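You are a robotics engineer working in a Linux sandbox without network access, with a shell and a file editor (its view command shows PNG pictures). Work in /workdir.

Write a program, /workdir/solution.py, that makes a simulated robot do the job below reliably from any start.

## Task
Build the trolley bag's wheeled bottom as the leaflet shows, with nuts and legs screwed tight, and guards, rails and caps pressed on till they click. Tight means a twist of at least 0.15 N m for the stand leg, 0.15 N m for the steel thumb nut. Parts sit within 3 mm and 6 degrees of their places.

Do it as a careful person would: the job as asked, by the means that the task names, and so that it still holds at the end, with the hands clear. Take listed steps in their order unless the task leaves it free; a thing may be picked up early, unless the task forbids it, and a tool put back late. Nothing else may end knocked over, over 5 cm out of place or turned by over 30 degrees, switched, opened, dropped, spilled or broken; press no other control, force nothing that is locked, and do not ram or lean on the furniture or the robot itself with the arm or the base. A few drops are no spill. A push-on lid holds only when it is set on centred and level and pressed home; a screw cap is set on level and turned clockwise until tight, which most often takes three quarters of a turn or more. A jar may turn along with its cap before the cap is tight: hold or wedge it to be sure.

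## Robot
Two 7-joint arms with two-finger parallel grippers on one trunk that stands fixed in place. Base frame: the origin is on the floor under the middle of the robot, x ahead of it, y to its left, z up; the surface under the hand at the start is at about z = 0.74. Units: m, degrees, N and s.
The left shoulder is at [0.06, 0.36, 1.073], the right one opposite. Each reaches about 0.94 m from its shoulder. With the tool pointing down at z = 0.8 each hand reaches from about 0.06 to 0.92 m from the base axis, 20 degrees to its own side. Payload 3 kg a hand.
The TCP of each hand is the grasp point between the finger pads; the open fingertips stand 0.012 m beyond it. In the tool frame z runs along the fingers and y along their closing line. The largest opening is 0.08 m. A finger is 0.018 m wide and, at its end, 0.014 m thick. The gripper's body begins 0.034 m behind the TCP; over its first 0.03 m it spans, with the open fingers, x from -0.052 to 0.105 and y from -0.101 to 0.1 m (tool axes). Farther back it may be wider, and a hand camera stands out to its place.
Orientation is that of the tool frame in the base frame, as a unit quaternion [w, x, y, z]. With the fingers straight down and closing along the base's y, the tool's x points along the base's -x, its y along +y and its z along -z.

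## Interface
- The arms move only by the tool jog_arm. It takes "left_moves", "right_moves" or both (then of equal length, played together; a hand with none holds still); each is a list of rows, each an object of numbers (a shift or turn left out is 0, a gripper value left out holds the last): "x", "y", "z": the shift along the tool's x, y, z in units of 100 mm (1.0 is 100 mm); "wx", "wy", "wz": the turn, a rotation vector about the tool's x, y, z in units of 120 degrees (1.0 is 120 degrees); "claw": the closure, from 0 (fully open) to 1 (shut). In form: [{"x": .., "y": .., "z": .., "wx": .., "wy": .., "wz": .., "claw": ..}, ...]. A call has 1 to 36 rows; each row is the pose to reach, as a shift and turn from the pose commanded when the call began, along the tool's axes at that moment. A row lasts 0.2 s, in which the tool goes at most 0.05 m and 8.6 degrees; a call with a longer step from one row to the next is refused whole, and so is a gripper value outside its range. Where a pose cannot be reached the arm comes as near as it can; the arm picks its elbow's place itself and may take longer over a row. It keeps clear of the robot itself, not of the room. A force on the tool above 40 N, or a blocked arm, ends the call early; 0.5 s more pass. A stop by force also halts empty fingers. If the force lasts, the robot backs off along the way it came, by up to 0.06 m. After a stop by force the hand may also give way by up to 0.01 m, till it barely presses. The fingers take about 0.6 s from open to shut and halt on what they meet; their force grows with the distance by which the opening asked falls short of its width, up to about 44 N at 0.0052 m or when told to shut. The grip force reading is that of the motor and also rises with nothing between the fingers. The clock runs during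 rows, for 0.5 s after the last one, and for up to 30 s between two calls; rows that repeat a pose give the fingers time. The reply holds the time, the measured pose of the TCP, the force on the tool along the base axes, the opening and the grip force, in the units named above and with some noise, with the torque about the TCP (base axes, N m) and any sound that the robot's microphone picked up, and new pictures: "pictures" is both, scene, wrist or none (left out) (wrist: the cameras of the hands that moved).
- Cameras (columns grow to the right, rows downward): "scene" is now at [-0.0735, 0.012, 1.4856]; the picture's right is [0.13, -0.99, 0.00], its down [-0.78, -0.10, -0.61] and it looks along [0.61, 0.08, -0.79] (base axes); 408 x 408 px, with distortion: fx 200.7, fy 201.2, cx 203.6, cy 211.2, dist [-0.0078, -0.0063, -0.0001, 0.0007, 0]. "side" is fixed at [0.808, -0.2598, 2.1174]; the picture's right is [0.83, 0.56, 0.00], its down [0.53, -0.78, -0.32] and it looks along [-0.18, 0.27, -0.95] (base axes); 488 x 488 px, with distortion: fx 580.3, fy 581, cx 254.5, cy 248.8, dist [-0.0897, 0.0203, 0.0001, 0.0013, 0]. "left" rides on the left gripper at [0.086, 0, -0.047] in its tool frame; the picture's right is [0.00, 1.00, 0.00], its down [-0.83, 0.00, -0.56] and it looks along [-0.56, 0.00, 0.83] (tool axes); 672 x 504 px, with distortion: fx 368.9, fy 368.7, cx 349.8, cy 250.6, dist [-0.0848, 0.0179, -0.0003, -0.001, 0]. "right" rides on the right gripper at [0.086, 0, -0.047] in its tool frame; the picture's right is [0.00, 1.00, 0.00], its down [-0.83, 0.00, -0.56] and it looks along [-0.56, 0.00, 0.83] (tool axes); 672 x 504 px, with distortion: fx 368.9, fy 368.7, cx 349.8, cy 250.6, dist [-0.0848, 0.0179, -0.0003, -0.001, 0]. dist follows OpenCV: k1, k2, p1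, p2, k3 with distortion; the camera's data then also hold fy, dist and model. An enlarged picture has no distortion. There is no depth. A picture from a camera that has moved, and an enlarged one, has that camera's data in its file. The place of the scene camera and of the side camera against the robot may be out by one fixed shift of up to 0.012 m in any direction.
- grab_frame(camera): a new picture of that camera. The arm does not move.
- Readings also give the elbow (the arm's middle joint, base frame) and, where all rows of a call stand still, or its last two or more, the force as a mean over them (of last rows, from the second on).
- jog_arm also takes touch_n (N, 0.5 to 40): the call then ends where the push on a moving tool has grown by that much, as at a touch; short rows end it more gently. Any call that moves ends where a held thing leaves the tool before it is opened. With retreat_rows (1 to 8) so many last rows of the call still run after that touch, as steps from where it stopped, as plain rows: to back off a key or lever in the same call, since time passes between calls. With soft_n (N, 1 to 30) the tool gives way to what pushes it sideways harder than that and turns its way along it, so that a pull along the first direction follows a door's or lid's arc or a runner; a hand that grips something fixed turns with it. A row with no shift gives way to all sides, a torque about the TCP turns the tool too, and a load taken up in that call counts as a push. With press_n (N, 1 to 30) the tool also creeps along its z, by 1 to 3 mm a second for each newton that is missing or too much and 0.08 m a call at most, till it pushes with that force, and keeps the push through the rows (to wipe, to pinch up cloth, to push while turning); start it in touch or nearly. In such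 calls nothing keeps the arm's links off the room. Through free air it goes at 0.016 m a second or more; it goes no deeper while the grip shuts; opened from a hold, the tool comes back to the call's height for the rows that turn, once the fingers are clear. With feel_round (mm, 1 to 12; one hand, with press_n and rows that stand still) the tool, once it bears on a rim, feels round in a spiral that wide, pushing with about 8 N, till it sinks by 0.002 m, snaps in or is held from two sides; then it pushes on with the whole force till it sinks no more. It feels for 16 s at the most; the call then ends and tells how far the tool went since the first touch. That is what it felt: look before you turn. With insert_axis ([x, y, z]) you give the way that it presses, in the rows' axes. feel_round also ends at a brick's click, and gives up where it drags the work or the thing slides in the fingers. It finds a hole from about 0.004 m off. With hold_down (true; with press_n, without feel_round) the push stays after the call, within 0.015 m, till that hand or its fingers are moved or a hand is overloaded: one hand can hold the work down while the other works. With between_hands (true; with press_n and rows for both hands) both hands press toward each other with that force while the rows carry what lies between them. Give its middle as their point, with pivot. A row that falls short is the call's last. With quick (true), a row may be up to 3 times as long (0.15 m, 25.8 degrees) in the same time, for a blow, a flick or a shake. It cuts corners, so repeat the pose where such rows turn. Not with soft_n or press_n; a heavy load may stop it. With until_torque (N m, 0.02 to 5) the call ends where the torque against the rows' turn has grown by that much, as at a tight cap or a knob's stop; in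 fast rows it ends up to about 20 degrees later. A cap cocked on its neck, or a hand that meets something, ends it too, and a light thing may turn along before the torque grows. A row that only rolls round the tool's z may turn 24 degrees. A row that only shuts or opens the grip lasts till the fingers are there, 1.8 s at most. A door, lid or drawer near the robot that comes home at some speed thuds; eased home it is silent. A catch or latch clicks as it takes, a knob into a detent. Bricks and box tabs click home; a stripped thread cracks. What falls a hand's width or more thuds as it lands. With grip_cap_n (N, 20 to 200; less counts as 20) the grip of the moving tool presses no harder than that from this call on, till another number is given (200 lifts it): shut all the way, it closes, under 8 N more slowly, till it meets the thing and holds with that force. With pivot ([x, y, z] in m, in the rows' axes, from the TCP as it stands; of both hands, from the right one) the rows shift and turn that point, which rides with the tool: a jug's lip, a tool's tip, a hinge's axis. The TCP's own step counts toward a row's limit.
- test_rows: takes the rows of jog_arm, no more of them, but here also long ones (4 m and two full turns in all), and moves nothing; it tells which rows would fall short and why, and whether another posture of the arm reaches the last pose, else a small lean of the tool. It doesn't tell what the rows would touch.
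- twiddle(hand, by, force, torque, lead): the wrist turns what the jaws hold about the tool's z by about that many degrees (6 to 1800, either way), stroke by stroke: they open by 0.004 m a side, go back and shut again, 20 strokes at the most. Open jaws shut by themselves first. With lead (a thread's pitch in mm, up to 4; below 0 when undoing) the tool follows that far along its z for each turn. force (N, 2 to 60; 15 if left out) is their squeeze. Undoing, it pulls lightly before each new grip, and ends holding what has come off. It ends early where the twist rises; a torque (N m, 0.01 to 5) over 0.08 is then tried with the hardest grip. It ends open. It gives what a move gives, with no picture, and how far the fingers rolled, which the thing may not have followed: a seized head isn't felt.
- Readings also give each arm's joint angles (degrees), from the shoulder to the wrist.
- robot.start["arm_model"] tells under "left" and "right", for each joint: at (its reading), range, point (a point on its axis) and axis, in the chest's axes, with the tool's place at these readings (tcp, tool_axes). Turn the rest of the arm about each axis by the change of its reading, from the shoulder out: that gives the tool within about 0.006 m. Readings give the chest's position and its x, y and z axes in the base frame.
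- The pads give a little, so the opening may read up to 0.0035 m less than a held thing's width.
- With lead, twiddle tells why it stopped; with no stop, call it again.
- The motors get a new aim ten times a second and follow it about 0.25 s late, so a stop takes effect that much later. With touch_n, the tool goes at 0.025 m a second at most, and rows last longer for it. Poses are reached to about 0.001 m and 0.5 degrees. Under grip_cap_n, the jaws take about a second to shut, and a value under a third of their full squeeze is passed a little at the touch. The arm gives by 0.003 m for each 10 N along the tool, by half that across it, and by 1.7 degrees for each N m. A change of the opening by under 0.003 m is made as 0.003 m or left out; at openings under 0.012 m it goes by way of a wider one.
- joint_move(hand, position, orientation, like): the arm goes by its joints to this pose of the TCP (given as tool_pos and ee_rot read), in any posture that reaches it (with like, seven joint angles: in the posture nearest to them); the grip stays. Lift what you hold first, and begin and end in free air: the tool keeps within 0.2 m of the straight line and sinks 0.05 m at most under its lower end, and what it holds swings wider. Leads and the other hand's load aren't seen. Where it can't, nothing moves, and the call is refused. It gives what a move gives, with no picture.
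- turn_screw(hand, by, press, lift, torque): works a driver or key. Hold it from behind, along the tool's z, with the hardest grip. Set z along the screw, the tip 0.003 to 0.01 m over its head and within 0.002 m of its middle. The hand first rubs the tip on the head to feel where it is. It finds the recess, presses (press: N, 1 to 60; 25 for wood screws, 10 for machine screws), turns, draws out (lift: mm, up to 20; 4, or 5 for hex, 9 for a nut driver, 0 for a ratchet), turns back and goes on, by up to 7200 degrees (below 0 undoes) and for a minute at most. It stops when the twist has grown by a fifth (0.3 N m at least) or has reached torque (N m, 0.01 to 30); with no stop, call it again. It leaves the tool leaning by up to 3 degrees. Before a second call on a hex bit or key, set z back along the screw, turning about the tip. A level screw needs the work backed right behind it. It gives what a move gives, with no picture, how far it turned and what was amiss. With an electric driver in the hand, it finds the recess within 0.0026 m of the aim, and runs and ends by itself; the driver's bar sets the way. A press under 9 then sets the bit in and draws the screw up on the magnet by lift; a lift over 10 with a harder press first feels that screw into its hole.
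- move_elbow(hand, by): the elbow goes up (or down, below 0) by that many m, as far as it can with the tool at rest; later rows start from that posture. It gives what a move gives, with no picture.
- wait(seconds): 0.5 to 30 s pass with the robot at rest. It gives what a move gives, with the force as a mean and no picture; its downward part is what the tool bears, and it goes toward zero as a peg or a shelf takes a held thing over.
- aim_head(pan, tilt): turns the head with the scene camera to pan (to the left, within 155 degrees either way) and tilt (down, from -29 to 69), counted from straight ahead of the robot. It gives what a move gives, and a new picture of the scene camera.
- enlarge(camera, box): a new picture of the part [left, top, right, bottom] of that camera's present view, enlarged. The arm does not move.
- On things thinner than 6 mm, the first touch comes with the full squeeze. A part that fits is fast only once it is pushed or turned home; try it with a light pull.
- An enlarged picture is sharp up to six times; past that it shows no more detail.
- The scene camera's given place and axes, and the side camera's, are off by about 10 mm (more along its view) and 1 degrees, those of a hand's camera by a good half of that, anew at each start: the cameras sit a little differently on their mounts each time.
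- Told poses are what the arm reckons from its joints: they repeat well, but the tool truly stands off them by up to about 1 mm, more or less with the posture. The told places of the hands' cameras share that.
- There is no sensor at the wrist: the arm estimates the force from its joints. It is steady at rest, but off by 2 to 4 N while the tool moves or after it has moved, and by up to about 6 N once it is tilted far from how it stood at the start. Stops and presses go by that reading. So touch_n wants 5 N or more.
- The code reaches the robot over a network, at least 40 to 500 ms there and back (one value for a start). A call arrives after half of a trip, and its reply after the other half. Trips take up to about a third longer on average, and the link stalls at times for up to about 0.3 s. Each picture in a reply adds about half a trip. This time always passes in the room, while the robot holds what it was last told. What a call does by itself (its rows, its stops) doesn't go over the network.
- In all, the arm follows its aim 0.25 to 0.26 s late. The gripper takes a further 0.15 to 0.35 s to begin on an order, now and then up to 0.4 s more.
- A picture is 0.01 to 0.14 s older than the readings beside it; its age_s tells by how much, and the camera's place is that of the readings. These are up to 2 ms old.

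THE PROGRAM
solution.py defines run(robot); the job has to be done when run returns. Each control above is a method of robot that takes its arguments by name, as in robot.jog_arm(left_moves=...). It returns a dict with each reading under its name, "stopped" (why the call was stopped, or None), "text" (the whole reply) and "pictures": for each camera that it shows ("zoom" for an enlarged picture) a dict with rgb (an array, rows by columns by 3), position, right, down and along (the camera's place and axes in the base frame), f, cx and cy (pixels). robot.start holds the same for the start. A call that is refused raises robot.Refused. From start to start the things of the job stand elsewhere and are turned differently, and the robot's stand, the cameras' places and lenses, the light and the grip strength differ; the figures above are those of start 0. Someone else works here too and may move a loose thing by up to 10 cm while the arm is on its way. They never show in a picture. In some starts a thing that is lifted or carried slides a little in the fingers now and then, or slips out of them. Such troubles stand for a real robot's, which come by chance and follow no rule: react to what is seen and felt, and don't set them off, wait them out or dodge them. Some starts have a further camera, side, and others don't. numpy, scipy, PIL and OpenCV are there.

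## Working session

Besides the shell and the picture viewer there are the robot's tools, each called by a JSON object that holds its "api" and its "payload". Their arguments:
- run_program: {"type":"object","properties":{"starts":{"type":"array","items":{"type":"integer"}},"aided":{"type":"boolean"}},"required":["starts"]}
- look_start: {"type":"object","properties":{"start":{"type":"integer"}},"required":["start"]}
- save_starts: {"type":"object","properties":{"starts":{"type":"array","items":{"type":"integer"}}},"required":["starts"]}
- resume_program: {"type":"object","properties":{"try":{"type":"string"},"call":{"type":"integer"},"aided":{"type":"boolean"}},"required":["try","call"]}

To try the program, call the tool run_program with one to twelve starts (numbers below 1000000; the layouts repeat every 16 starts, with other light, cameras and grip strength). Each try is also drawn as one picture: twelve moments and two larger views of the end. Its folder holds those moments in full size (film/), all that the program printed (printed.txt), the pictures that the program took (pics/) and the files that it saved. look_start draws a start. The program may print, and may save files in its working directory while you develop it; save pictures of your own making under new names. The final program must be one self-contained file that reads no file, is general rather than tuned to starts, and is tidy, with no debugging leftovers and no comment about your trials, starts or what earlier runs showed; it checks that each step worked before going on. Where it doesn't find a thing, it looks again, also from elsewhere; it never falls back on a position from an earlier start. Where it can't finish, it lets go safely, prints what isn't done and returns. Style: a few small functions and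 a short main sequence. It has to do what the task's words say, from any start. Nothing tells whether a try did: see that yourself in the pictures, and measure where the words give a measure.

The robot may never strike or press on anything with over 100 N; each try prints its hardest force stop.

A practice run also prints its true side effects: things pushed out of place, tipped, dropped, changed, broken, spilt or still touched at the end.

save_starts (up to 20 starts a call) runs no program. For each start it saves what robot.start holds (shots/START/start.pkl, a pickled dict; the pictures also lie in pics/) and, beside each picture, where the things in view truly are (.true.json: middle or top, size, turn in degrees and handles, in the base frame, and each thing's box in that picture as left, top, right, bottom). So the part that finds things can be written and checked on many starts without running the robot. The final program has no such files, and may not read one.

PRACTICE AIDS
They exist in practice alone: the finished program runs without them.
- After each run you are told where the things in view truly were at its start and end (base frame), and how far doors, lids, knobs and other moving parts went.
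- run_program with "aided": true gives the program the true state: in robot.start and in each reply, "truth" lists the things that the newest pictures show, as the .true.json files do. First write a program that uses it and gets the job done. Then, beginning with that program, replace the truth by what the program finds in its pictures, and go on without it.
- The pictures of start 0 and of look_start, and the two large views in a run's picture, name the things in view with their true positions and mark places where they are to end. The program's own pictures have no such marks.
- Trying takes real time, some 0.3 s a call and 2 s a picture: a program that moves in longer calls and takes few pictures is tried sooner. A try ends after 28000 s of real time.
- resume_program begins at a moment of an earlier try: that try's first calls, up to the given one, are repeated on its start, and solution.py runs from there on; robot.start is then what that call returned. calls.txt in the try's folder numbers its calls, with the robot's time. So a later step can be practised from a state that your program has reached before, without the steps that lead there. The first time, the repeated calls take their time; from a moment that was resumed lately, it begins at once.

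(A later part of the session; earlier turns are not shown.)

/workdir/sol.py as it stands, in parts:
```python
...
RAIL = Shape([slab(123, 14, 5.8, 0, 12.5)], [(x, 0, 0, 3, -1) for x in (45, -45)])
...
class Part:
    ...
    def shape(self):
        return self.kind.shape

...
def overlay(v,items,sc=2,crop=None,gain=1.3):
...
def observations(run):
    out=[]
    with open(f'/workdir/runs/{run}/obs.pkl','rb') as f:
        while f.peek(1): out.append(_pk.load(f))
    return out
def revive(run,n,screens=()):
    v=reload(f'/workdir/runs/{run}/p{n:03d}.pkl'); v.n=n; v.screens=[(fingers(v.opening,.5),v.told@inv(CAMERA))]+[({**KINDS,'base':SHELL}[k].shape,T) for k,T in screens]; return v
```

```bash
cd /workdir && cat src/d_motion.py src/e_plan.py
```

```text
# ---------------------------------------------------------------- moving

class Trouble(Exception):
    """A step has failed; it may be tried again after a new look."""


def tool_pose(position, yaw, pitch=0, roll=0):
    return shift(*position) @ turn("z", yaw) @ turn("y", pitch) @ turn("x", roll) @ DOWN


class Arm:
    """One arm with its hand camera. Poses are in the bench's axes, which calibration ties to the arm's own."""

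    def __init__(self, robot, side):
        self.robot, self.side = robot, side
        self.sign = 1 if side == "left" else -1
        self.shoulder = np.array([0.06, 0.36 * self.sign, 1.073])
        self.reading = robot.start
        self.frame, self.sag, self.mount_error = np.eye(4), np.eye(4), np.eye(4)
        self.white, self.other, self.parked = None, None, False

    def read(self, name):
        return self.reading[f"{self.side}_{name}"]

    @property
    def pose(self):
        T = shift(*self.read("tool_pos"))
        T[:3, :3] = Rotation.from_quat(np.roll(self.read("ee_rot"), -1)).as_matrix()
        return self.sag @ self.frame @ T

    @property
    def opening(self):
        return self.read("grip_width")

    def bearing(self, point):
        return np.degrees(np.arctan2(*(point - self.shoulder)[1::-1]))

    def angles(self, T):
        """Yaw, pitch and roll of a tool pose, the yaw counted within the wrist's range."""
        yaw, pitch, roll = Rotation.from_matrix((T @ DOWN)[:3, :3]).as_euler("ZYX", degrees=True)
        middle = self.bearing(T[:3, 3]) - 45 * self.sign
        return np.array([middle + (yaw - middle + 180) % 360 - 180, pitch, roll])

    def strain(self, T):
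        """How awkward a pose is: 0 is easy, and over 1 is out of reach."""
        wrist = T[:3, 3] - 0.207 * T[:3, 2] - self.shoulder
        across = wrist - wrist @ T[:3, 2] * T[:3, 2]
        stretch = norm(wrist - 0.088 * across / norm(across))
        spin = abs(self.angles(T)[0] - self.bearing(T[:3, 3]) + 45 * self.sign)
        return max(0, (stretch - 0.66) / 0.048, (0.3 - stretch) / 0.1, (spin - 110) / 45)

    def rows(self, poses):
        rows = []
        for T in poses:
            v = untwist(inv(self.pose) @ T)
            rows.append(dict(zip(("x", "y", "z", "wx", "wy", "wz"), [*v[:3] * 10, *np.degrees(v[3:]) / 120])))
        return rows

    def jog(self, rows, **options):
        """Plays rows and returns why they were stopped, or None."""
        self.reading = self.robot.jog_arm(**{f"{self.side}_moves": rows}, **options)
        note(self, rows, options)  #DEV
        return self.reading["stopped"]

    def line(self, start, end, step=0.045):
        """Poses from start to end, near enough to one another to serve as rows."""
        a, b = np.r_[start[:3, 3], self.angles(start)], np.r_[end[:3, 3], self.angles(end)]
        n = int(max(norm(b[:3] - a[:3]) / step, np.abs(b[3:] - a[3:]).sum() / 8)) + 1
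        return [tool_pose(p[:3], *p[3:]) for p in np.linspace(a, b, n + 1)[1:]]

    def go(self, *corners, step=0.045, **options):
        """Moves along straight lines through the corners."""
        path = [T for a, b in zip((self.pose, *corners), corners) for T in self.line(a, b, step)]
        for k in range(0, len(path), 21):
            stopped = self.jog(self.rows(path[k:k + 21]), **options)
            if stopped:
                return stopped
        return None

    def settle(self, T):
        """Takes up what a move has left undone; the arm moves in whole mm along the base's axes."""
        for _ in range(3):
            miss = (T[:3, 3] - self.pose[:3, 3]) / MM
            step = np.where(abs(miss) > 0.6, np.rint(miss), 0) * MM
            aim = (T if norm(untwist(inv(self.pose) @ T)[3:]) > 0.01 else self.pose).copy()
            aim[:3, 3] = self.pose[:3, 3] + step
            if np.allclose(aim, self.pose) or self.go(aim):
                break
        return norm(self.pose[:3, 3] - T[:3, 3]) < 2 * MM

    def travel(self, T, height):
        """Goes up to the height, across, and down to T, once the other arm is out of the way."""
        self.other.park()
        self.parked = False
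        if self.go(*(shift(z=max(0, height - S[2, 3])) @ S for S in (self.pose, T)), T):
            raise Trouble(f"the {self.side} arm was stopped on its way")

    def grip(self, opening):
        self.jog([{"claw": float(np.clip(1 - opening / 0.08, 0, 1))}])

    def look(self, screens=()):
        """A new picture. The camera's told place is steadier than the tool's, so the tool's is tied to it."""
        self.reading = {**self.reading, **self.robot.grab_frame(camera=self.side)}
        view = View(self.reading["pictures"][self.side])
        view.told = self.frame @ view.told
        view.pose = view.told @ self.mount_error
        view.tool = view.told @ inv(CAMERA)
        self.sag = shift(*view.tool[:3, 3] - self.pose[:3, 3]) @ self.sag
        view.screens = [(fingers(self.opening, 4 if self.white is None else 0.5), view.tool), *screens]
        keep(self, view)  #DEV
        return view

    def vantage(self, target, distance, pitch=25, swing=0):
        """An easy tool pose from which the camera sees the target, from about as steeply as asked, or None."""
        poses = []
        for less, more in product((0, 12, 25, 40), (0, 30, -30)):
            T = tool_pose((0, 0, 0), self.bearing(target) + swing + more, pitch - less)
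            poses.append(shift(*target - apply(T @ CAMERA, (0, -0.12 * distance, distance))) @ T)
        return min(poses, key=lambda T: max(self.strain(T), 0.7))

    def park(self):
        if not self.parked:
            self.go(shift(z=max(0, 0.93 - self.pose[2, 3])) @ self.pose, tool_pose((0.36, 0.56 * self.sign, 1.0), 20 * self.sign))
            self.parked = True

# ---------------------------------------------------------------- planning

LEANS = (0, 12, 20, 28, 36, 44, 52, 62, 70, 90, 110, 118, 128, 136, 144, 152, 160, 180)
SPOTS = [(x, y) for x in (-6, -88, -150, 60) for y in (0, 50, -50)] + [(-150, 110), (-150, -110)]


@dataclass(eq=False)
class Grasp:
    tool: np.ndarray  # the tool's pose in the part's axes
    width: float
    cost: float


@dataclass(eq=False)
class Move:
    """An arm takes a part with a grasp and puts it at a goal; stroke is how far it can turn it there."""
    cost: float
    arm: Arm
    grasp: Grasp
    spin: np.ndarray  # the turn about its own axis that brings a round part under the grasp
    goal: np.ndarray
    stroke: float = 0


@lru_cache(maxsize=None)
def grasps(kind):
    upright = turn("x", -kind.rests[0])
    leans = sorted({k * lean for lean in LEANS for k in (1, -1) if kind.round or lean < 40})
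    return [Grasp(upright @ shift(z=z * MM) @ turn("z", yaw) @ turn("y", lean) @ DOWN @ shift(z=(over - less - 12) * MM),
                  width, abs(lean) / 15 + less / 2 + 3 * n)
            for n, (z, yaw, width, over) in enumerate(kind.holds) for lean in leans for less in (0, 1, 2, 3) if less < over]


def spins(kind):
    """The turns that leave a part looking the same and standing the same way."""
    stance = turn("x", kind.rests[0])
    step = 15 if kind.round and kind.rests[0] == 0 else 180
    return [inv(stance) @ turn("z", a) @ stance for a in range(0, 360, step)]


class Planner:
    """Chooses arms and grasps for one part among the other things on the bench."""

    def __init__(self, arms, bench, part):
        self.arms, self.bench, self.kind = arms, bench, part.kind
        self.heights = bench.heights(without=part)
        self.margins = [(cv2.dilate(self.heights, disc(m * CELL)), cost) for m, cost in ((3, 0), (1, 1.5), (0, 5))]

    def cost(self, arm, part_pose, grasp):
        """What it costs an arm to stand at a grasp; infinite where it cannot."""
        tool = part_pose @ grasp.tool
        if tool[2, 2] > -0.3 or abs(tool[2, 1]) > 0.62:
            return np.inf
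        strain = max(arm.strain(tool), arm.strain(shift(z=0.08) @ tool))
        if strain > 1:
            return np.inf
        points = apply(tool, hand_points(grasp.width))
        under = cells(points)
        room = next((cost for heights, cost in self.margins if (points[:, 2] - heights[under]).min() > 0.6 * MM), np.inf)
        return room + 3 * strain ** 2 + abs(arm.angles(tool)[0] - arm.bearing(tool[:3, 3])) / 120

    def picks(self, pose):
        """The best way for each arm to take the part from a pose with each grasp."""
        for arm, grasp in product(self.arms, grasps(self.kind)):
            cost, spin = min(((self.cost(arm, pose @ s, grasp), s) for s in spins(self.kind)), key=lambda c: c[0])
            if cost < np.inf:
                yield Move(cost + grasp.cost, arm, grasp, spin, pose)

    def mounting(self, pick, seat):
        """The pick carried on to the seat, with the widest stroke there for a part that is screwed on."""
        poses = [seat @ s for s in spins(self.kind)]
        costs = np.array([self.cost(pick.arm, shift(z=self.kind.drop * MM) @ T, pick.grasp) for T in poses])
        moves = []
        for steps in range(3, 11) if self.kind.finish == "screw" else [0]:
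            swept = np.max([np.roll(costs, k) for k in range(steps + 1)], 0)
            moves.append(replace(pick, cost=pick.cost + swept.min() + (8 / steps if steps else 0),
                                 goal=poses[swept.argmin()], stroke=15 * steps))
        return min(moves, key=lambda m: m.cost)

    def direct(self, pose, seat):
        """The best move from a pose straight to the seat, or None."""
        best = None
        for pick in sorted(self.picks(pose), key=lambda m: m.cost):
            if best and best.cost < pick.cost:
                break
            move = self.mounting(pick, seat) if (seat @ pick.grasp.tool)[2, 2] < -0.75 else None
            best = move if move and move.cost < (best.cost if best else np.inf) else best
        return best

    def stands(self, roll):
        """Free and flat places for the part, rolled so, each as a list of its poses there."""
        ground, shape = self.bench.ground(), self.kind.shape
        for spot in SPOTS:
            x, y, _ = apply(self.bench.base, np.array([*spot, 0]) * MM)
            z = ground[cells((x, y))]
            poses = [resting(shape, roll, yaw, x, y, z) for yaw in range(0, 360, 15)]
            yield [T for T in poses if abs(self.margins[0][0][cells(apply(T, shape.points))] - z).max() < MM]

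    def set_down(self, pose, seat, roll):
        """The best move to a place from where the part, rolled so, can go on; or None."""
        picks = list(self.picks(pose))
        moves = []
        for poses in self.stands(roll):
            poses = [T for T in poses if norm(untwist(inv(pose) @ T)[:3]) > 0.02 or tilt(self.kind, pose) > 1]
            moves += sorted((replace(p, cost=p.cost + self.cost(p.arm, T, p.grasp), goal=T) for p in picks for T in poses),
                            key=lambda m: m.cost)[:3]
        for move in sorted((m for m in moves if m.cost < np.inf), key=lambda m: m.cost):
            if roll != self.kind.rests[0] or self.direct(move.goal, seat):
                return move
        return None

    def next_move(self, pose, seat):
        """The next move for the part, and whether it ends on the seat."""
        move = self.direct(pose, seat) if tilt(self.kind, pose) < 0.1 else None
        if move:
            return move, True
        move = self.set_down(pose, seat, self.kind.rests[0])
        if not move and self.kind.round and tilt(self.kind, pose) > 120:
            move = self.set_down(pose, seat, 90)
        return move, False
```

```bash
cd /workdir && cat src/f_job.py src/z_dev.py build.py rs.py sl.sh show.py
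```

```text
# ---------------------------------------------------------------- getting ready

def locate_base(arm):
    """Looks for the base from high up, from one place after another."""
    for x, y, swing in ((0.58, 0, 0), (0.62, 0.1, 40), (0.55, -0.1, -40), (0.72, 0, 0), (0.45, 0, 0)):
        arm.travel(arm.vantage(np.array([x, y, TABLE]), 0.55, 20, swing), 1.0)
        view = arm.look()
        base = find_base(view, mat_colour(view))
        if base is not None:
            return base
    raise Trouble("the base is not to be seen")


def calibrate(arm, base):
    """Measures how the arm's camera is mounted, and returns the base's pose as this arm sees it."""
    for attempt in range(3):
        TAG[0] = "cal"  #DEV
        base = locate_base(arm) if attempt or base is None else base
        views = []
        for distance, pitch, swing in ((0.3, 25, 0), (0.3, 25, -70), (0.19, 10, 70), (0.24, -15, 0)):
            target = base[:3, 3] + (-0.02, 0.02 * arm.sign, 0)
            arm.travel(arm.vantage(target, distance, pitch, swing * arm.sign), 0.88)
            views.append(arm.look())
        error, base = hand_eye(views, base)
        for view in views:
            view.pose = view.told @ error
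        log("cal", arm.side, untwist(error).round(4), base[:3, 3].round(4), [round(v.agreement(BASE, base)[0], 2) for v in views])  #DEV
        if min(view.agreement(BASE, base)[0] for view in views) > 0.4:
            arm.mount_error, arm.white = error, mat_colour(views[0])
            return base
    raise Trouble(f"the {arm.side} camera could not be calibrated")


def survey(arm, bench, spots):
    """Looks at spots beside the base and enters the parts that lie there."""
    TAG[0] = "survey"  #DEV
    views = []
    for x, y in spots:
        arm.travel(arm.vantage(bench.base[:3, 3] + (x, y * arm.sign, -0.02), 0.36, 25), 0.92)
        views.append(arm.look())
        bench.colours(views[-1], arm.white)
    return views


def get_ready(arms):
    """Calibrates both cameras on the base and takes stock of the bench."""
    bench, views = None, []
    for arm in arms:
        base = calibrate(arm, bench and bench.base)
        bench = bench or Bench(shift(z=TABLE + BASE_HEIGHT - base[2, 3]) @ levelled(base))
        arm.frame = shift(*(bench.base - base)[:3, 3].clip(-6 * MM, 6 * MM))
        views += [(view, arm.white) for view in survey(arm, bench, ((0.1, 0.02), (0.09, 0.3), (-0.1, 0.3)))]
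    for view, white in views:
        bench.notice(view, white)
    log([(p.kind.name, round(p.trust, 2), round(tilt(p.kind, p.pose))) for p in bench.loose])  #DEV
    return bench


# ---------------------------------------------------------------- taking and setting

def fly(arm, bench, T, load=None):
    """Goes to T, no higher than it takes to clear everything; load: the points of a held part, in the tool's axes."""
    points = np.vstack([hand_points(80)[::3], np.zeros((0, 3)) if load is None else load])
    heights = cv2.dilate(bench.heights(), disc(12 * MM))
    way = [apply(S, points) - (0, 0, S[2, 3]) for S in arm.line(arm.pose, T, 0.02)]
    arm.travel(T, min(0.95, max((heights[cells(p)] - p[:, 2]).max() for p in way) + 0.02))


def settled(kind, T):
    """A measured pose, set exactly level where it is so within what the pictures can tell."""
    stance = turn("x", kind.rests[0])
    if kind.name == "nut" and T[2, 2] < 0:
        T = T @ about(kind.shape.middle, turn("x", 180))
    T = tidied(kind, T)
    if kind.name == "wheel":
        T = T if T[2, 1] > 0 else T @ turn("z", 180)
    level = levelled(T @ inv(stance)) @ stance
    level = shift(*apply(T, kind.shape.middle) - apply(level, kind.shape.middle)) @ level
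    return level if abs(apply(T - level, kind.shape.corners)[:, 2]).max() < 2.3 * MM else T


def inspect(arm, bench, part):
    """Looks at a part from close by and from two sides; returns it as now seen, and the views."""
    TAG[0] = "inspect " + part.kind.name  #DEV
    fly(arm, bench, arm.vantage(part.middle, 0.2, 22))
    views = [arm.look()]
    bench.notice(views[0], arm.white)
    found = [p for p in bench.loose if p.kind is part.kind and norm(p.middle - part.middle) < 0.025]
    if not found:
        raise Trouble(f"the {part.kind.name} is no longer where it was")
    part = min(found, key=lambda p: norm(p.middle - part.middle))
    fly(arm, bench, arm.vantage(part.middle, 0.17, -8))
    views.append(arm.look())
    measure(bench, part, views)
    return part, views


def measure(bench, part, views):
    """Fits a part's pose to several views, all of which have to show it there."""
    views = [view.behind(bench.near(part)) for view in views]
    pose = fit(part.shape, part.pose, views, (3, 3, 3, 5, 5, 5), (9, 6, 4, 3, 2, 2))
    log("measure", part.kind.name, (apply(pose, part.shape.middle) * 1e3).round(1), round(tilt(part.kind, settled(part.kind, pose)), 1), round(tilt(part.kind, tidied(part.kind, pose)), 1), [round(v.agreement(part.shape, pose)[0], 2) for v in views])  #DEV
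    record("measure", part.kind, pose, views)  #DEV
    if min(view.agreement(part.shape, pose)[0] for view in views) < 0.35:
        raise Trouble(f"the {part.kind.name} has moved")
    part.pose = settled(part.kind, pose)


def above(tool, by):
    """A tool pose drawn back upward, square to the fingers' closing line."""
    up = np.array([0, 0, 1]) - tool[2, 1] * tool[:3, 1]
    return shift(*by * up / norm(up)) @ tool


def approach(arms, bench, part, seat):
    """Brings a hand over a part, having measured it; returns the part, the move, and whether that ends on the seat."""
    arm = min(arms, key=lambda a: norm(a.shoulder - part.middle))
    part, views = inspect(arm, bench, part)
    for _ in range(3):
        planned = part.pose
        move, final = Planner(arms, bench, part).next_move(planned, seat)
        if not move:
            raise Trouble(f"there is no way to take the {part.kind.name}")
        log("plan", move.arm.side, final, round(move.cost, 1), move.arm.angles(planned @ move.spin @ move.grasp.tool).round(), move.arm.angles(move.goal @ move.grasp.tool).round(), (move.goal[:3, 3] * 1e3).round(), move.stroke)  #DEV
        if move.arm is not arm:
            arm = move.arm
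            fly(arm, bench, arm.vantage(part.middle, 0.2, 15))
            views = [arm.look()]
        arm.grip(0.08)
        tool = planned @ move.spin @ move.grasp.tool
        fly(arm, bench, above(tool, 0.05))
        TAG[0] = "over " + part.kind.name  #DEV
        views.append(arm.look())
        measure(bench, part, views)
        axis = [(T @ turn("x", -part.kind.rests[0]))[:3, 2] for T in (planned, part.pose)]
        if angle(*axis) < 8 and (tilt(part.kind, part.pose) < 0.1) == (tilt(part.kind, planned) < 0.1):
            move.spin = min(spins(part.kind), key=lambda s: norm(part.pose @ s @ move.grasp.tool - tool))
            return part, move, final
    raise Trouble(f"the {part.kind.name} cannot be made out")


def take(bench, part, move):
    """Grips the part and returns its pose in the tool's axes."""
    arm, grasp = move.arm, move.grasp
    pose = part.pose @ move.spin
    tool = pose @ grasp.tool
    arm.grip((grasp.width + 7) * MM)
    arm.go(above(tool, 0.024))
    arm.settle(above(tool, 0.024))
    arm.go(tool, step=4 * MM, touch_n=9)
    if norm(arm.pose[:3, 3] - tool[:3, 3]) > 2.5 * MM:
        raise Trouble(f"a finger met something beside the {part.kind.name}")
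    miss = inv(arm.pose) @ tool
    arm.grip(0)
    log("taken", round(arm.opening / MM - grasp.width, 1), (untwist(miss) * (1e3, 1e3, 1e3, 57, 57, 57)).round(1))  #DEV
    if abs(arm.opening / MM - grasp.width + 0.8) > 2.2:
        raise Trouble(f"the fingers missed the {part.kind.name}")
    bench.loose.remove(part)
    return twist(untwist(miss) * (1, 0, 1, 0, 1, 0)) @ inv(grasp.tool)


def hover(arm, bench, kind, held, goal):
    """Carries a part to above its goal and looks again at both; returns the part's pose in the tool's axes."""
    arm.go(above(arm.pose, 0.02))
    fly(arm, bench, shift(z=(kind.lead + 22) * MM) @ goal @ inv(held), apply(held, kind.shape.points))
    TAG[0] = "hover " + kind.name  #DEV
    view = arm.look()
    record("hover", kind, view.tool @ held, [view])  #DEV
    pose = fit(kind.shape, view.tool @ held, [view], (1.5, 0.3, 1.5, 0.3, 2, 0.3), (12, 9, 6, 4, 3, 2, 2), view.tool)
    seen = view.behind([(kind.shape, pose)] + [(p.shape, bench.base @ p.pose) for p in bench.mounted])
    base = fit(BASE, bench.base, [seen], (2, 2, 0.5, 0.1, 0.1, 0.7), (12, 9, 6, 4, 3, 2, 2))
    log("hover held", (untwist(inv(view.tool) @ pose @ inv(held)) * (1e3, 1e3, 1e3, 57, 57, 57)).round(1), np.round(view.agreement(kind.shape, pose), 2), "base", (untwist(inv(bench.base) @ base) * (1e3, 1e3, 1e3, 57, 57, 57)).round(1), np.round(seen.agreement(BASE, base), 2))  #DEV
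    bench.base = shift(z=bench.base[2, 3] - base[2, 3]) @ levelled(base)
    return inv(view.tool) @ pose


def lower(arm, tool, lead):
    """Lets the hand down to a pose till it bears; returns how far above that pose it has stopped."""
    start = shift(z=(lead + 3) * MM) @ tool
    arm.go(start)
    arm.settle(start)
    end = shift(z=tool[2, 3] - arm.pose[2, 3] - 4 * MM) @ arm.pose
    arm.go(end, step=1.5 * MM, touch_n=7)
    log("lowered", ((arm.pose[:3, 3] - tool[:3, 3]) * 1e3).round(1))  #DEV
    return arm.pose[2, 3] - tool[2, 3]


def release(arm, width):
    arm.grip((width + 7) * MM)
    arm.go(above(arm.pose, 0.035))


def swing(tool, axis, degrees):
    """A tool pose turned clockwise about the upright axis through a point, or about its own z if that is all but it."""
    if angle(tool[:3, 2], (0, 0, -1)) < 2.5:
        return tool @ turn("z", degrees)
    return about(axis, turn("z", -degrees)) @ tool


def wind(arm, axis, width, stroke):
    """Makes as many strokes as one call holds, bearing down on the way there; True where the twist stopped it."""
    home = arm.pose
    steps = int(np.ceil(stroke / (20 if angle(home[:3, 2], (0, 0, -1)) < 2.5 else 8.4)))
    there = [swing(home, axis, a) for a in np.linspace(0, stroke, steps + 1)]
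    rows = arm.rows([shift(z=-2 * MM) @ T for T in (*there, there[-1])] + there[::-1] + [home])
    rows[steps + 1]["claw"], rows[-1]["claw"] = 1 - (width + 6) / 80, 1
    return bool(arm.jog(rows * (36 // len(rows)), until_torque=0.25))


def tighten(arm, axis, width):
    """Turns on in small steps, reading the twist at rest; True once the part is tight."""
    arm.jog(arm.rows([swing(arm.pose, axis, 2)]))
    idle = arm.read("wrist_torque")[2]
    arm.grip(0)
    arm.jog(arm.rows([shift(z=-1 * MM) @ arm.pose]))
    twists = []
    for _ in range(14):
        arm.jog(arm.rows([swing(arm.pose, axis, 2.5)]))
        twists.append(arm.read("wrist_torque")[2] - idle)
        if twists[-1] > 0.25:
            break
    arm.grip((width + 6) * MM)
    log("twists", np.round(twists, 2), "left", round(arm.read("wrist_torque")[2] - idle, 2))  #DEV
    return twists[-1] > 0.25


def screw(arm, tool, axis, move):
    """Turns a part that stands on its thread till it is tight; tool is the hand's pose once it is."""
    width, start = move.grasp.width, arm.pose
    home = shift(z=tool[2, 3] + 3 * MM - start[2, 3]) @ start

    def regrip():
        arm.grip((width + 6) * MM)
        arm.go(home)
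        arm.settle(home)

    arm.jog(arm.rows([swing(start, axis, a) for a in np.arange(0, move.stroke + 1, 7.5)]), until_torque=0.3)
    regrip()
    for _ in range(45):
        arm.grip(0)
        if abs(arm.opening / MM - width + 0.8) > 2.2:
            raise Trouble("a part has come off its thread")
        if wind(arm, axis, width, move.stroke):
            regrip()
            if tighten(arm, axis, width):
                return
            regrip()
    raise Trouble("a part does not get tight")


def press(arm, tool):
    for force in (15, 22, 30):
        arm.jog([{"z": 0}] * 6, press_n=force)
        log("pressed", force, ((arm.pose[:3, 3] - tool[:3, 3]) * 1e3).round(1), repr(arm.reading.keys()) if force == 0 else "")  #DEV
    arm.go(shift(z=0.0) @ arm.pose)


def check(arm, bench, seat):
    TAG[0] = "check " + seat.kind.name  #DEV
    view = arm.look()
    T = bench.base @ seat.pose
    view = view.behind([(p.shape, bench.base @ p.pose) for p in bench.mounted])
    base = fit(BASE, bench.base, [view.behind([(seat.shape, T)])], (3, 3, 0.5, 0.1, 0.1, 2), WIDE)
    log("check base", (untwist(inv(bench.base) @ base) * (1e3, 1e3, 1e3, 57, 57, 57)).round(1))  #DEV
    bench.base = shift(z=bench.base[2, 3] - base[2, 3]) @ levelled(base)
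    T = bench.base @ seat.pose
    pose = fit(seat.shape, T, [view], (0.5, 0.5, 2, 1, 1, 1), (9, 6, 4, 3, 2, 2))
    record("check", seat.kind, T, [view])  #DEV
    log("check", seat.kind.name, (untwist(inv(T) @ pose) * (1e3, 1e3, 1e3, 57, 57, 57)).round(1), np.round(view.agreement(seat.shape, pose), 2))  #DEV


def mount(arms, bench, seat):
    for _ in range(4):
        part = max((p for p in bench.loose if p.kind is seat.kind), key=lambda p: p.trust)
        part, move, final = approach(arms, bench, part, bench.base @ seat.pose)
        arm, kind, goal = move.arm, part.kind, inv(bench.base) @ move.goal
        held = take(bench, part, move)
        held = hover(arm, bench, kind, held, bench.base @ goal)
        tool = bench.base @ goal @ inv(held)
        lower(arm, tool, kind.lead)
        if final and kind.finish == "screw":
            screw(arm, tool, (bench.base @ goal)[:3, 3], move)
        if final and kind.finish == "click":
            press(arm, tool)
        release(arm, move.grasp.width)
        if final:
            check(arm, bench, seat)
            bench.mounted.append(seat)
            return
        bench.loose.append(Part(kind, bench.base @ goal))


def run(robot):
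    arms = [Arm(robot, "right"), Arm(robot, "left")]
    arms[0].other, arms[1].other = arms[::-1]
    bench = get_ready(arms)
    for seat in leaflet():
        dump(len(bench.mounted), arms, bench)  #DEV
        mount(arms, bench, seat)
    for arm in arms:
        arm.park()

def overlay(v,items,sc=2,crop=None,gain=1.3):
    im=cv2.resize((255*(v.rgb[...,::-1]/255.)**(1/gain)).astype(np.uint8),None,fx=sc,fy=sc,interpolation=cv2.INTER_CUBIC)
    allp=[np.zeros((0,2))]
    for sh,T,*txt in items:
        uv=(v.outline(sh,T)[1]+0.5)*sc-0.5; allp.append(uv)
        for p in uv: cv2.circle(im,(int(p[0]*16),int(p[1]*16)),10,(0,255,255),-1,cv2.LINE_AA,4)
        if txt and len(uv): cv2.putText(im,txt[0],tuple(int(a) for a in uv.min(0)),0,0.45,(255,255,255),1)
    a=np.vstack(allp)
    if crop is not None and len(a):
        lo=np.maximum(a.min(0)-crop,0).astype(int); hi=(a.max(0)+crop).astype(int)
        im=im[lo[1]:hi[1],lo[0]:hi[0]]
    return im

import pickle as _pk
np.set_printoptions(suppress=True,linewidth=200,legacy='1.25')
LOG=[]; SHOTS=[0]; TAG=['']
def log(*a):
    with open('log.txt','a') as f: print(*a,file=f)
def note(arm,rows,options):
    r=arm.reading
    extra=[l[:260] for l in r['text'].split('\n') if l and not l.startswith(('left_','right_','left j','right j','chest','head','time'))]
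    log('   .',r['time_s'],arm.side[0],len(rows),options or '',(arm.pose[:3,3]*1e3).round(1),arm.angles(arm.pose).round(1),arm.read('contact_force'),arm.read('wrist_torque')[2],arm.opening,*extra)
def keep(arm,view):
    SHOTS[0]+=1; p=dict(arm.reading['pictures'][arm.side]); p.update(side=arm.side,frame=arm.frame,mount_error=arm.mount_error,tool=arm.pose,opening=arm.opening,white=arm.white,tag=TAG[0])
    view.n=SHOTS[0]; _pk.dump(p,open(f'p{SHOTS[0]:03d}.pkl','wb')); log('   picture',SHOTS[0],TAG[0])
def reload(path):
    p=_pk.load(open(path,'rb')); v=View(p); v.told=p['frame']@v.told; v.pose=v.told@p['mount_error']; v.tool=p['tool']; v.opening=p['opening']; v.p=p
    return v

def dump(name,arms,bench,**more):
    d=dict(arms={a.side:(a.frame,a.sag,a.mount_error,a.white,a.parked) for a in arms},base=bench.base,mat=np.packbits(bench.mat),board=np.packbits(bench.board),
      loose=[(p.kind.name,p.pose,p.trust) for p in bench.loose],mounted=[(p.kind.name,p.pose,p.trust) for p in bench.mounted],time=max(a.reading['time_s'] for a in arms),**more)
    _pk.dump(d,open(f'state_{name}.pkl','wb')); log('STATE',name,d['time'])
def restore(d,robot):
    arms=[Arm(robot,s) for s in ('right','left')]; arms[0].other,arms[1].other=arms[::-1]
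    for a in arms: a.frame,a.sag,a.mount_error,a.white,a.parked=d['arms'][a.side]
    b=Bench(d['base']); b.mat,b.board=(np.unpackbits(d[k])[:b.mat.size].reshape(b.mat.shape)>0 for k in('mat','board'))
    b.loose,b.mounted=([Part(KINDS[n],T,t) for n,T,t in d[k]] for k in('loose','mounted'))
    return arms,b
NAMES={id(k.shape):n for n,k in {**KINDS,'base':SHELL}.items()}
def record(what,kind,pose,views):
    with open('obs.pkl','ab') as f: _pk.dump((what,kind.name,pose,[(v.n,[(NAMES[id(s)],T) for s,T in v.screens if id(s) in NAMES]) for v in views]),f)
def observations(run):
    out=[]
    with open(f'/workdir/runs/{run}/obs.pkl','rb') as f:
        while f.peek(1): out.append(_pk.load(f))
    return out
def revive(run,n,screens=()):
    v=reload(f'/workdir/runs/{run}/p{n:03d}.pkl'); v.n=n; v.screens=[(fingers(v.opening,.5),v.told@inv(CAMERA))]+[({**KINDS,'base':SHELL}[k].shape,T) for k,T in screens]; return v
import glob,sys,re
final='final' in sys.argv
names=sorted(glob.glob('/workdir/src/[a-y]_*.py'))+([] if final else sorted(glob.glob('/workdir/src/z_*.py')))
text=''.join(open(f).read() for f in names)
extra=[a for a in sys.argv[1:] if a.endswith('.py')]
if final: text=''.join(l for l in text.splitlines(True) if '#DEV' not in l).rstrip()+'\n'
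else: open('/workdir/sol.py','w').write(text)
for e in extra: text+=open(e).read()
open('/workdir/solution.py','w').write(text)
# rs.py run state  -> builds a solution that resumes from that state, prints the call number
import sys,pickle,os
run,name=sys.argv[1:3]
d=pickle.load(open(f'runs/{run}/state_{name}.pkl','rb'))
calls=[l.split() for l in open(f'runs/{run}/calls.txt')]
n=max(int(c[0]) for c in calls if float(c[1])<=d['time']+0.051)
open('e0.py','w').write(f'''
def run(robot):
    arms,bench=restore(_pk.load(open('/workdir/runs/{run}/state_{name}.pkl','rb')),robot)
    for seat in leaflet()[len(bench.mounted):{sys.argv[3] if len(sys.argv)>3 else ''}]:
        dump(len(bench.mounted),arms,bench); mount(arms,bench,seat)
    dump(len(bench.mounted),arms,bench)
    for arm in arms: arm.park()
''')
os.system('python3 build.py e0.py'); print(run,n)
#!/bin/bash
# summary of a log: sl.sh run_dir [from-pattern]
grep -v '^   \. \|^   picture' runs/$1/log.txt | cut -c1-${2:-200}
from sol import *
import sys,glob
# show.py run n1 n2 ... [scale]
run=sys.argv[1]; ns=[int(a) for a in sys.argv[2:] if a.isdigit()]
sc=float(next((a for a in sys.argv[2:] if '.' in a),0.75)); ims=[]
for n in ns:
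    v=reload(f'runs/{run}/p{n:03d}.pkl'); im=cv2.resize((255*(v.rgb[...,::-1]/255.)**(1/1.2)).astype(np.uint8),None,fx=sc,fy=sc,interpolation=cv2.INTER_AREA if sc<1 else cv2.INTER_CUBIC)
    cv2.putText(im,f"{n} {v.p['tag']}",(4,14),0,.5,(0,255,255)); ims.append(im)
c=min(len(ims),max(1,int(1600//ims[0].shape[1])))
while len(ims)%c: ims.append(ims[0]*0)
cv2.imwrite('v/a.png',np.vstack([np.hstack(ims[k:k+c]) for k in range(0,len(ims),c)]))
```

```bash
cd /workdir; ls runs; cat pf.py
```

```text
002_start0
003_start0
004_start0
004_start1
004_start2
004_start3
004_start4
004_start5
004_start6
004_start7
005_start10
005_start11
005_start12
005_start13
005_start14
005_start15
005_start8
005_start9
006_start0
007_start0
008_start0
009_start0
009_start13
009_start4
009_start6
009_start8
009_start9
010_start0
011_start0
012_start0
013_start0
014_start0
015_start0
016_start0
017_start0
from sol import *
from scipy.optimize import least_squares
def surface_misses(shape0,shape1,pts):
    pass
def param_fit(build,par,free,items,reaches,step=0.2,prior=2.0):
    """items: list of [view,T]; T refitted freely in each round (eliminated)."""
    par=dict(par)
    for reach in reaches:
        sh=build(par); alts=[build({**par,k:par[k]+step}) for k in free]
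        A=np.eye(len(free))/prior**2; b=np.zeros(len(free)); tot=0; cnt=0
        from scipy.spatial import cKDTree
        D=[]
        for al in alts:
            f=lambda s:np.c_[s.points,(s.left+s.right)*2e-3,np.abs(s.spans/norm(s.spans,axis=1)[:,None])*2e-3]
            j=cKDTree(f(al)).query(f(sh))[1]; d=al.points[j]-sh.points
            u=sh.spans/norm(sh.spans,axis=1)[:,None]; d-=np.sum(d*u,1)[:,None]*u
            d[norm(d,axis=1)>step*MM*2.5]=0; D.append(d/step)
        tree=cKDTree(sh.points)
        for it in items:
            views,T,spread=it
            T=it[1]=fit(sh,T,views,spread,(reach,reach)); rows=[]
            for v in views:
                P,uv,n,L=v.outline(sh,T)
                if not len(P): continue
                off,c=v.edges(uv,n,reach); i=tree.query(P)[1]
                J=[np.sum((v.project(apply(T,P+d[i]*0.1))-uv)*n,1)*10 for d in D]
                mid=apply(T,sh.middle); sp=np.r_[np.array(spread[:3])*MM,np.radians(spread[3:])]
                K=[np.sum((v.project(apply(about(mid,twist(e*1e-3))@T,P))-uv)*n,1)*1e3 for e in np.diag(sp)]
                w=c*np.minimum(L,5)/5/(1+(off/(reach/3))**2)
                rows.append(np.c_[np.array(J).T,np.array(K).T,off]*np.sqrt(w)[:,None]); tot+=w@off**2; cnt+=w.sum()
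            if not rows: continue
            M=np.vstack(rows); J,K,o=M[:,:len(free)],M[:,len(free):-1],M[:,-1]
            Ki=np.linalg.inv(K.T@K+np.eye(6)*0.1)
            A+=J.T@J-J.T@K@Ki@K.T@J; b+=J.T@o-J.T@K@Ki@K.T@o
        d=np.linalg.solve(A,b)
        for k,x in zip(free,d): par[k]+=float(np.clip(x,-1,1))
        print('rms %.2f'%np.sqrt(tot/cnt),' '.join(f'{k}={par[k]:.2f}' for k in free))
    return par
```

View /workdir/start0/pics/000_side.png

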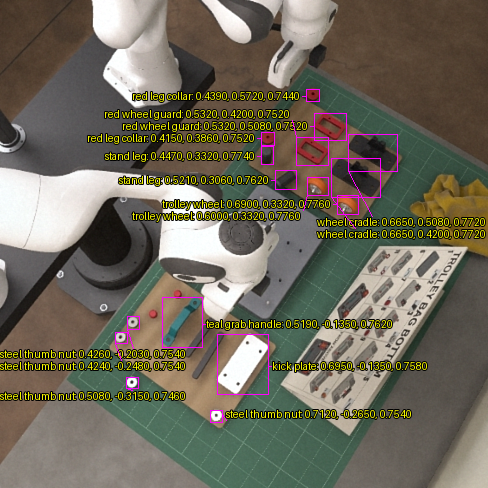

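```bash
cd /workdir && grep -n -i "heard" runs/01[0-7]*/log.txt | cut -c1-260 | awk -F'heard' '{print $2}' | sort | uniq -c; tail -75 runs/017_start0/log.txt | cut -c1-330
```

```text
      1 : snap
plan right True 1.1 [90. -0.  0.] [88. -0.  0.] [636. 122. 768.] 0
   . 1068.9 r 1  [ 686.8 -135.3  862.2] [19.6 -7.9 -0.2] [0.2, 0.4, -1.1] 0.08 0.0799
   . 1072.0 r 12  [ 692.9 -132.   814.9] [90.2  0.2  0. ] [-0.4, 0.8, -0.8] 0.23 0.0799
   picture 3 over kick plate
measure kick plate [ 693.7 -132.4  757.3] 0.0 0.4 [0.84, 0.86, 0.78]
   . 1073.4 r 1  [ 693.  -131.6  815.1] [90.   0.2  0. ] [-0.3, 0.7, -0.9] 0.23 0.0649
   . 1074.1 r 1  [ 694.5 -132.6  788.2] [90.  -0.3  0. ] [-0.9, 0.8, 0.4] -0.05 0.0649
   . 1074.9 r 1  [ 693.3 -132.6  787.7] [90.  -0.3  0. ] [-0.5, 0.7, 0.0] 0.06 0.0649
   . 1076.7 r 6 {'touch_n': 9} [ 693.3 -132.   764.3] [90.   0.1 -0.1] [-0.3, -0.2, -0.7] 0.07 0.0649
   . 1078.3 r 1  [ 693.3 -132.2  764.4] [89.7  0.2 -0. ] [-0.7, -0.3, -0.6] 0.03 0.0575
taken -0.5 [ 0.4 -0.4  0.1 -0.1 -0.1  0.2]
   . 1079.1 r 1  [ 692.7 -132.5  784.1] [89.7  0.2 -0. ] [1.0, 0.2, -1.4] -0.01 0.0575
   . 1082.4 r 9  [636.6 122.2 810.5] [87.7 -0.2  0. ] [-0.4, -0.8, -1.6] -0.03 0.0575
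   picture 4 hover kick plate
hover held [-0.1  0.1 -0.2 -0.1 -0.2 -0.2] [   0.77 1432.62] base [-0.2  1.4  0.1  0.   0.   0.2] [  0.82 400.25]
   . 1084.1 r 1  [635.5 125.5 791.7] [87.7  0.4 -0.1] [-1.7, 1.1, -2.5] 0.15 0.0575
   . 1084.9 r 1  [635.9 124.  790.1] [87.7  0.4 -0.1] [-1.6, 1.1, -2.0] 0.13 0.0575
   . 1085.7 r 1  [635.8 124.1 791.1] [87.7  0.4 -0.1] [-1.7, 1.2, -1.8] 0.1 0.0575
   . 1087.6 r 13 {'touch_n': 7} [636.5 123.3 786.7] [87.6  0.2 -0.3] [-1.2, 0.2, -0.8] 0.18 0.0575 stopped in row 7 (right hand): the force on the tool changed by as much as was asked; the commanded pose now lies on the row's line, as far along as the tool got
lowered [ 0.7 -1.  10.1]
   . 1089.2 r 1  [635.3 124.1 786.5] [87.6  0.8  0.1] [-0.5, 0.3, -0.5] 0.08 0.0653
   . 1090.0 r 1  [634.9 123.7 821.4] [87.6  0.8  0.1] [0.8, 0.3, -1.7] 0.19 0.0653
   picture 5 check kick plate
check base [ 0.3 -0.8  0.6  0.1  0.  -0.4]
check kick plate [ 0.2  0.3  0.1 -0.1 -0.2 -0. ] [   0.77 1302.98]
STATE 7 1090.0
   . 1093.8 r 14  [ 657.2 -147.4  878. ] [19.8 21.5  0.1] [0.4, -0.7, -0.4] -0.09 0.0653
   picture 6 inspect rail
   . 1096.9 r 6  [ 608.9 -165.3  861.1] [19.5 -7.8 -0.1] [-0.6, 1.0, -0.1] 0.16 0.0653
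   picture 7 inspect rail
measure rail [ 615.8 -162.9  756. ] 0.0 2.7 [0.79, 0.89]
plan right True 1.6 [93. -0.  0.] [87. -0.  0.] [654. 122. 772.] 0
   . 1098.7 r 1  [ 608.9 -165.3  861.6] [19.5 -7.7 -0.2] [-0.7, 1.0, -0.1] 0.17 0.0799
   . 1102.0 r 13  [ 616.2 -161.7  813.6] [93.3 -0.3  0.2] [-0.9, 0.4, -1.0] 0.16 0.0799
   picture 8 over rail
measure rail [ 616.6 -162.6  754.7] 0.0 0.9 [0.64, 0.7, 0.65]
   . 1103.8 r 1  [ 615.9 -161.8  813.6] [93.2 -0.3 -0. ] [-0.8, 0.4, -0.9] 0.15 0.0214
   . 1104.7 r 1  [ 616.6 -162.7  784.9] [93.2  0.2  0. ] [-0.7, 0.2, -0.9] 0.06 0.0214
   . 1105.5 r 1  [ 616.7 -162.7  786.5] [93.2  0.1 -0.1] [-0.4, 0.1, -0.7] 0.16 0.0214
   . 1107.5 r 7 {'touch_n': 9} [ 616.5 -162.4  762.6] [92.7  0.2  0. ] [-0.6, 0.7, -1.4] 0.15 0.0214
   . 1108.6 r 1  [ 616.5 -162.4  762.6] [92.7  0.2 -0.1] [-0.4, 0.6, -0.9] 0.18 0.0143
taken 0.3 [ 0.2 -0.1  0.6  0.  -0.2 -0.3]
   . 1109.4 r 1  [ 615.9 -163.2  781.8] [92.7  0.2  0. ] [0.5, 0.9, -1.2] 0.1 0.0143
   . 1113.0 r 10  [654.3 121.3 816.4] [87.6  0.   0. ] [-1.4, -0.6, -1.0] 0.13 0.0143
   picture 9 hover rail
hover held [ 1.8  0.1 -2.   0.   0.7  0.1] [  0.79 613.51] base [ 0.4 -0.5  0.7  0.1 -0.   0. ] [  0.86 690.94]
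   . 1114.1 r 1  [654.9 123.9 795.2] [87.6 -0.4  0.1] [-0.1, -0.8, -0.3] -0.06 0.0143
   . 1115.0 r 1  [655.3 123.6 794.2] [87.6 -0.4  0.1] [-0.3, -1.6, 1.1] -0.01 0.0143
   . 1115.8 r 1  [654.  122.9 792.9] [87.4 -0.4  0.1] [-0.3, -2.0, 0.5] 0.08 0.0143
   . 1116.6 r 1  [653.8 123.6 794.3] [87.6 -0.4  0.1] [0.2, -1.3, -0.1] 0.02 0.0143
   . 1118.9 r 10 {'touch_n': 7} [654.5 123.5 788.2] [87.2 -0.2  0. ] [-0.1, -0.5, -0.2] 0.02 0.0143 stopped in row 9 (right hand): the force on the tool changed by as much as was asked; the commanded pose now lies on the row's line, as far along as the tool got
lowered [-0.   0.1  4.3]
   . 1120.6 r 6 {'press_n': 15} [655.1 123.8 786.7] [87.4 -0.4 -0.1] [-2.2, -2.8, 13.6] 0.04 0.0143 heard: snap
pressed 15 [0.6 0.4 2.8] 
   . 1122.4 r 6 {'press_n': 22} [655.4 124.1 786.6] [87.4 -0.5 -0.2] [-2.7, -4.8, 19.9] 0.1 0.0143
pressed 22 [0.9 0.7 2.7] 
   . 1124.2 r 6 {'press_n': 30} [655.5 124.3 786.6] [87.4 -0.6 -0.2] [-7.2, -7.7, 27.9] 0.09 0.0143
pressed 30 [1.  0.9 2.7] 
   . 1124.9 r 1  [655.5 124.3 786.8] [87.4 -0.7 -0.2] [-6.6, -7.1, 27.8] 0.09 0.0143
   . 1126.9 r 1  [656.1 124.8 786.5] [87.4 -0.6 -0.2] [-0.1, 0.2, -0.4] 0.15 0.0211
   . 1127.9 r 1  [653.7 123.9 803.2] [87.4 -0.5  0.3] [0.8, 0.0, -1.2] 0.2 0.0211
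   picture 10 check rail
check base [1.6 2.9 0.5 0.1 0.  0.3]
check rail [-1.6  0.1  3.4 -0.2  0.7 -0.4] [  0.86 712.79]
STATE 8 1127.9
   . 1131.6 r 14  [ 615.5 -115.3  880.9] [23.7 21.5 -0.1] [0.1, -1.7, 0.4] 0.16 0.0211
   picture 11 inspect rail
   . 1135.3 r 6  [ 568.1 -133.9  862.1] [23.8 -7.7  0.1] [-1.0, 0.5, -0.9] 0.26 0.0211
   picture 12 inspect rail
measure rail [ 574.8 -132.9  756. ] 0.0 2.5 [0.81, 0.86]
plan right True 2.4 [90. -0.  0.] [88. -0.  0.] [620. 126. 772.] 0
   . 1137.5 r 1  [ 568.1 -134.3  862.3] [23.8 -7.7  0.1] [-1.1, 0.4, -1.0] 0.27 0.0799
   . 1140.7 r 12  [ 574.3 -133.2  812.6] [90.2  0.1 -0.1] [-0.1, -0.1, -0.2] 0.15 0.0799
   picture 13 over rail
measure rail [ 574.8 -132.9  756. ] 0.0 2.5 [0.8, 0.87, 0.06]
```

```bash
cd /workdir && cat > t20.py <<'E'
from pf import *
obs=observations('017_start0')
ims=[]
for what,name,pose,vs in obs:
    if name!='rail': continue
    print(what,[n for n,_ in vs])
    for n,s in vs[-1:]:
        if n==13: continue
        v=revive('017_start0',n,s); im=overlay(v,[(RAIL,pose)],sc=3,crop=30,gain=2.0); ims.append(cv2.resize(im,None,fx=min(1,500/im.shape[1],900/im.shape[0]),fy=min(1,500/im.shape[1],900/im.shape[0])))
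H=max(i.shape[0] for i in ims)
cv2.imwrite('v/a.png',np.hstack([np.pad(i,((0,H-i.shape[0]),(0,4),(0,0))) for i in ims]))
E
python3 build.py; python3 t20.py
```

```text
measure [6, 7]
measure [6, 7, 8]
hover [9]
check [10]
measure [11, 12]
measure [11, 12, 13]
```

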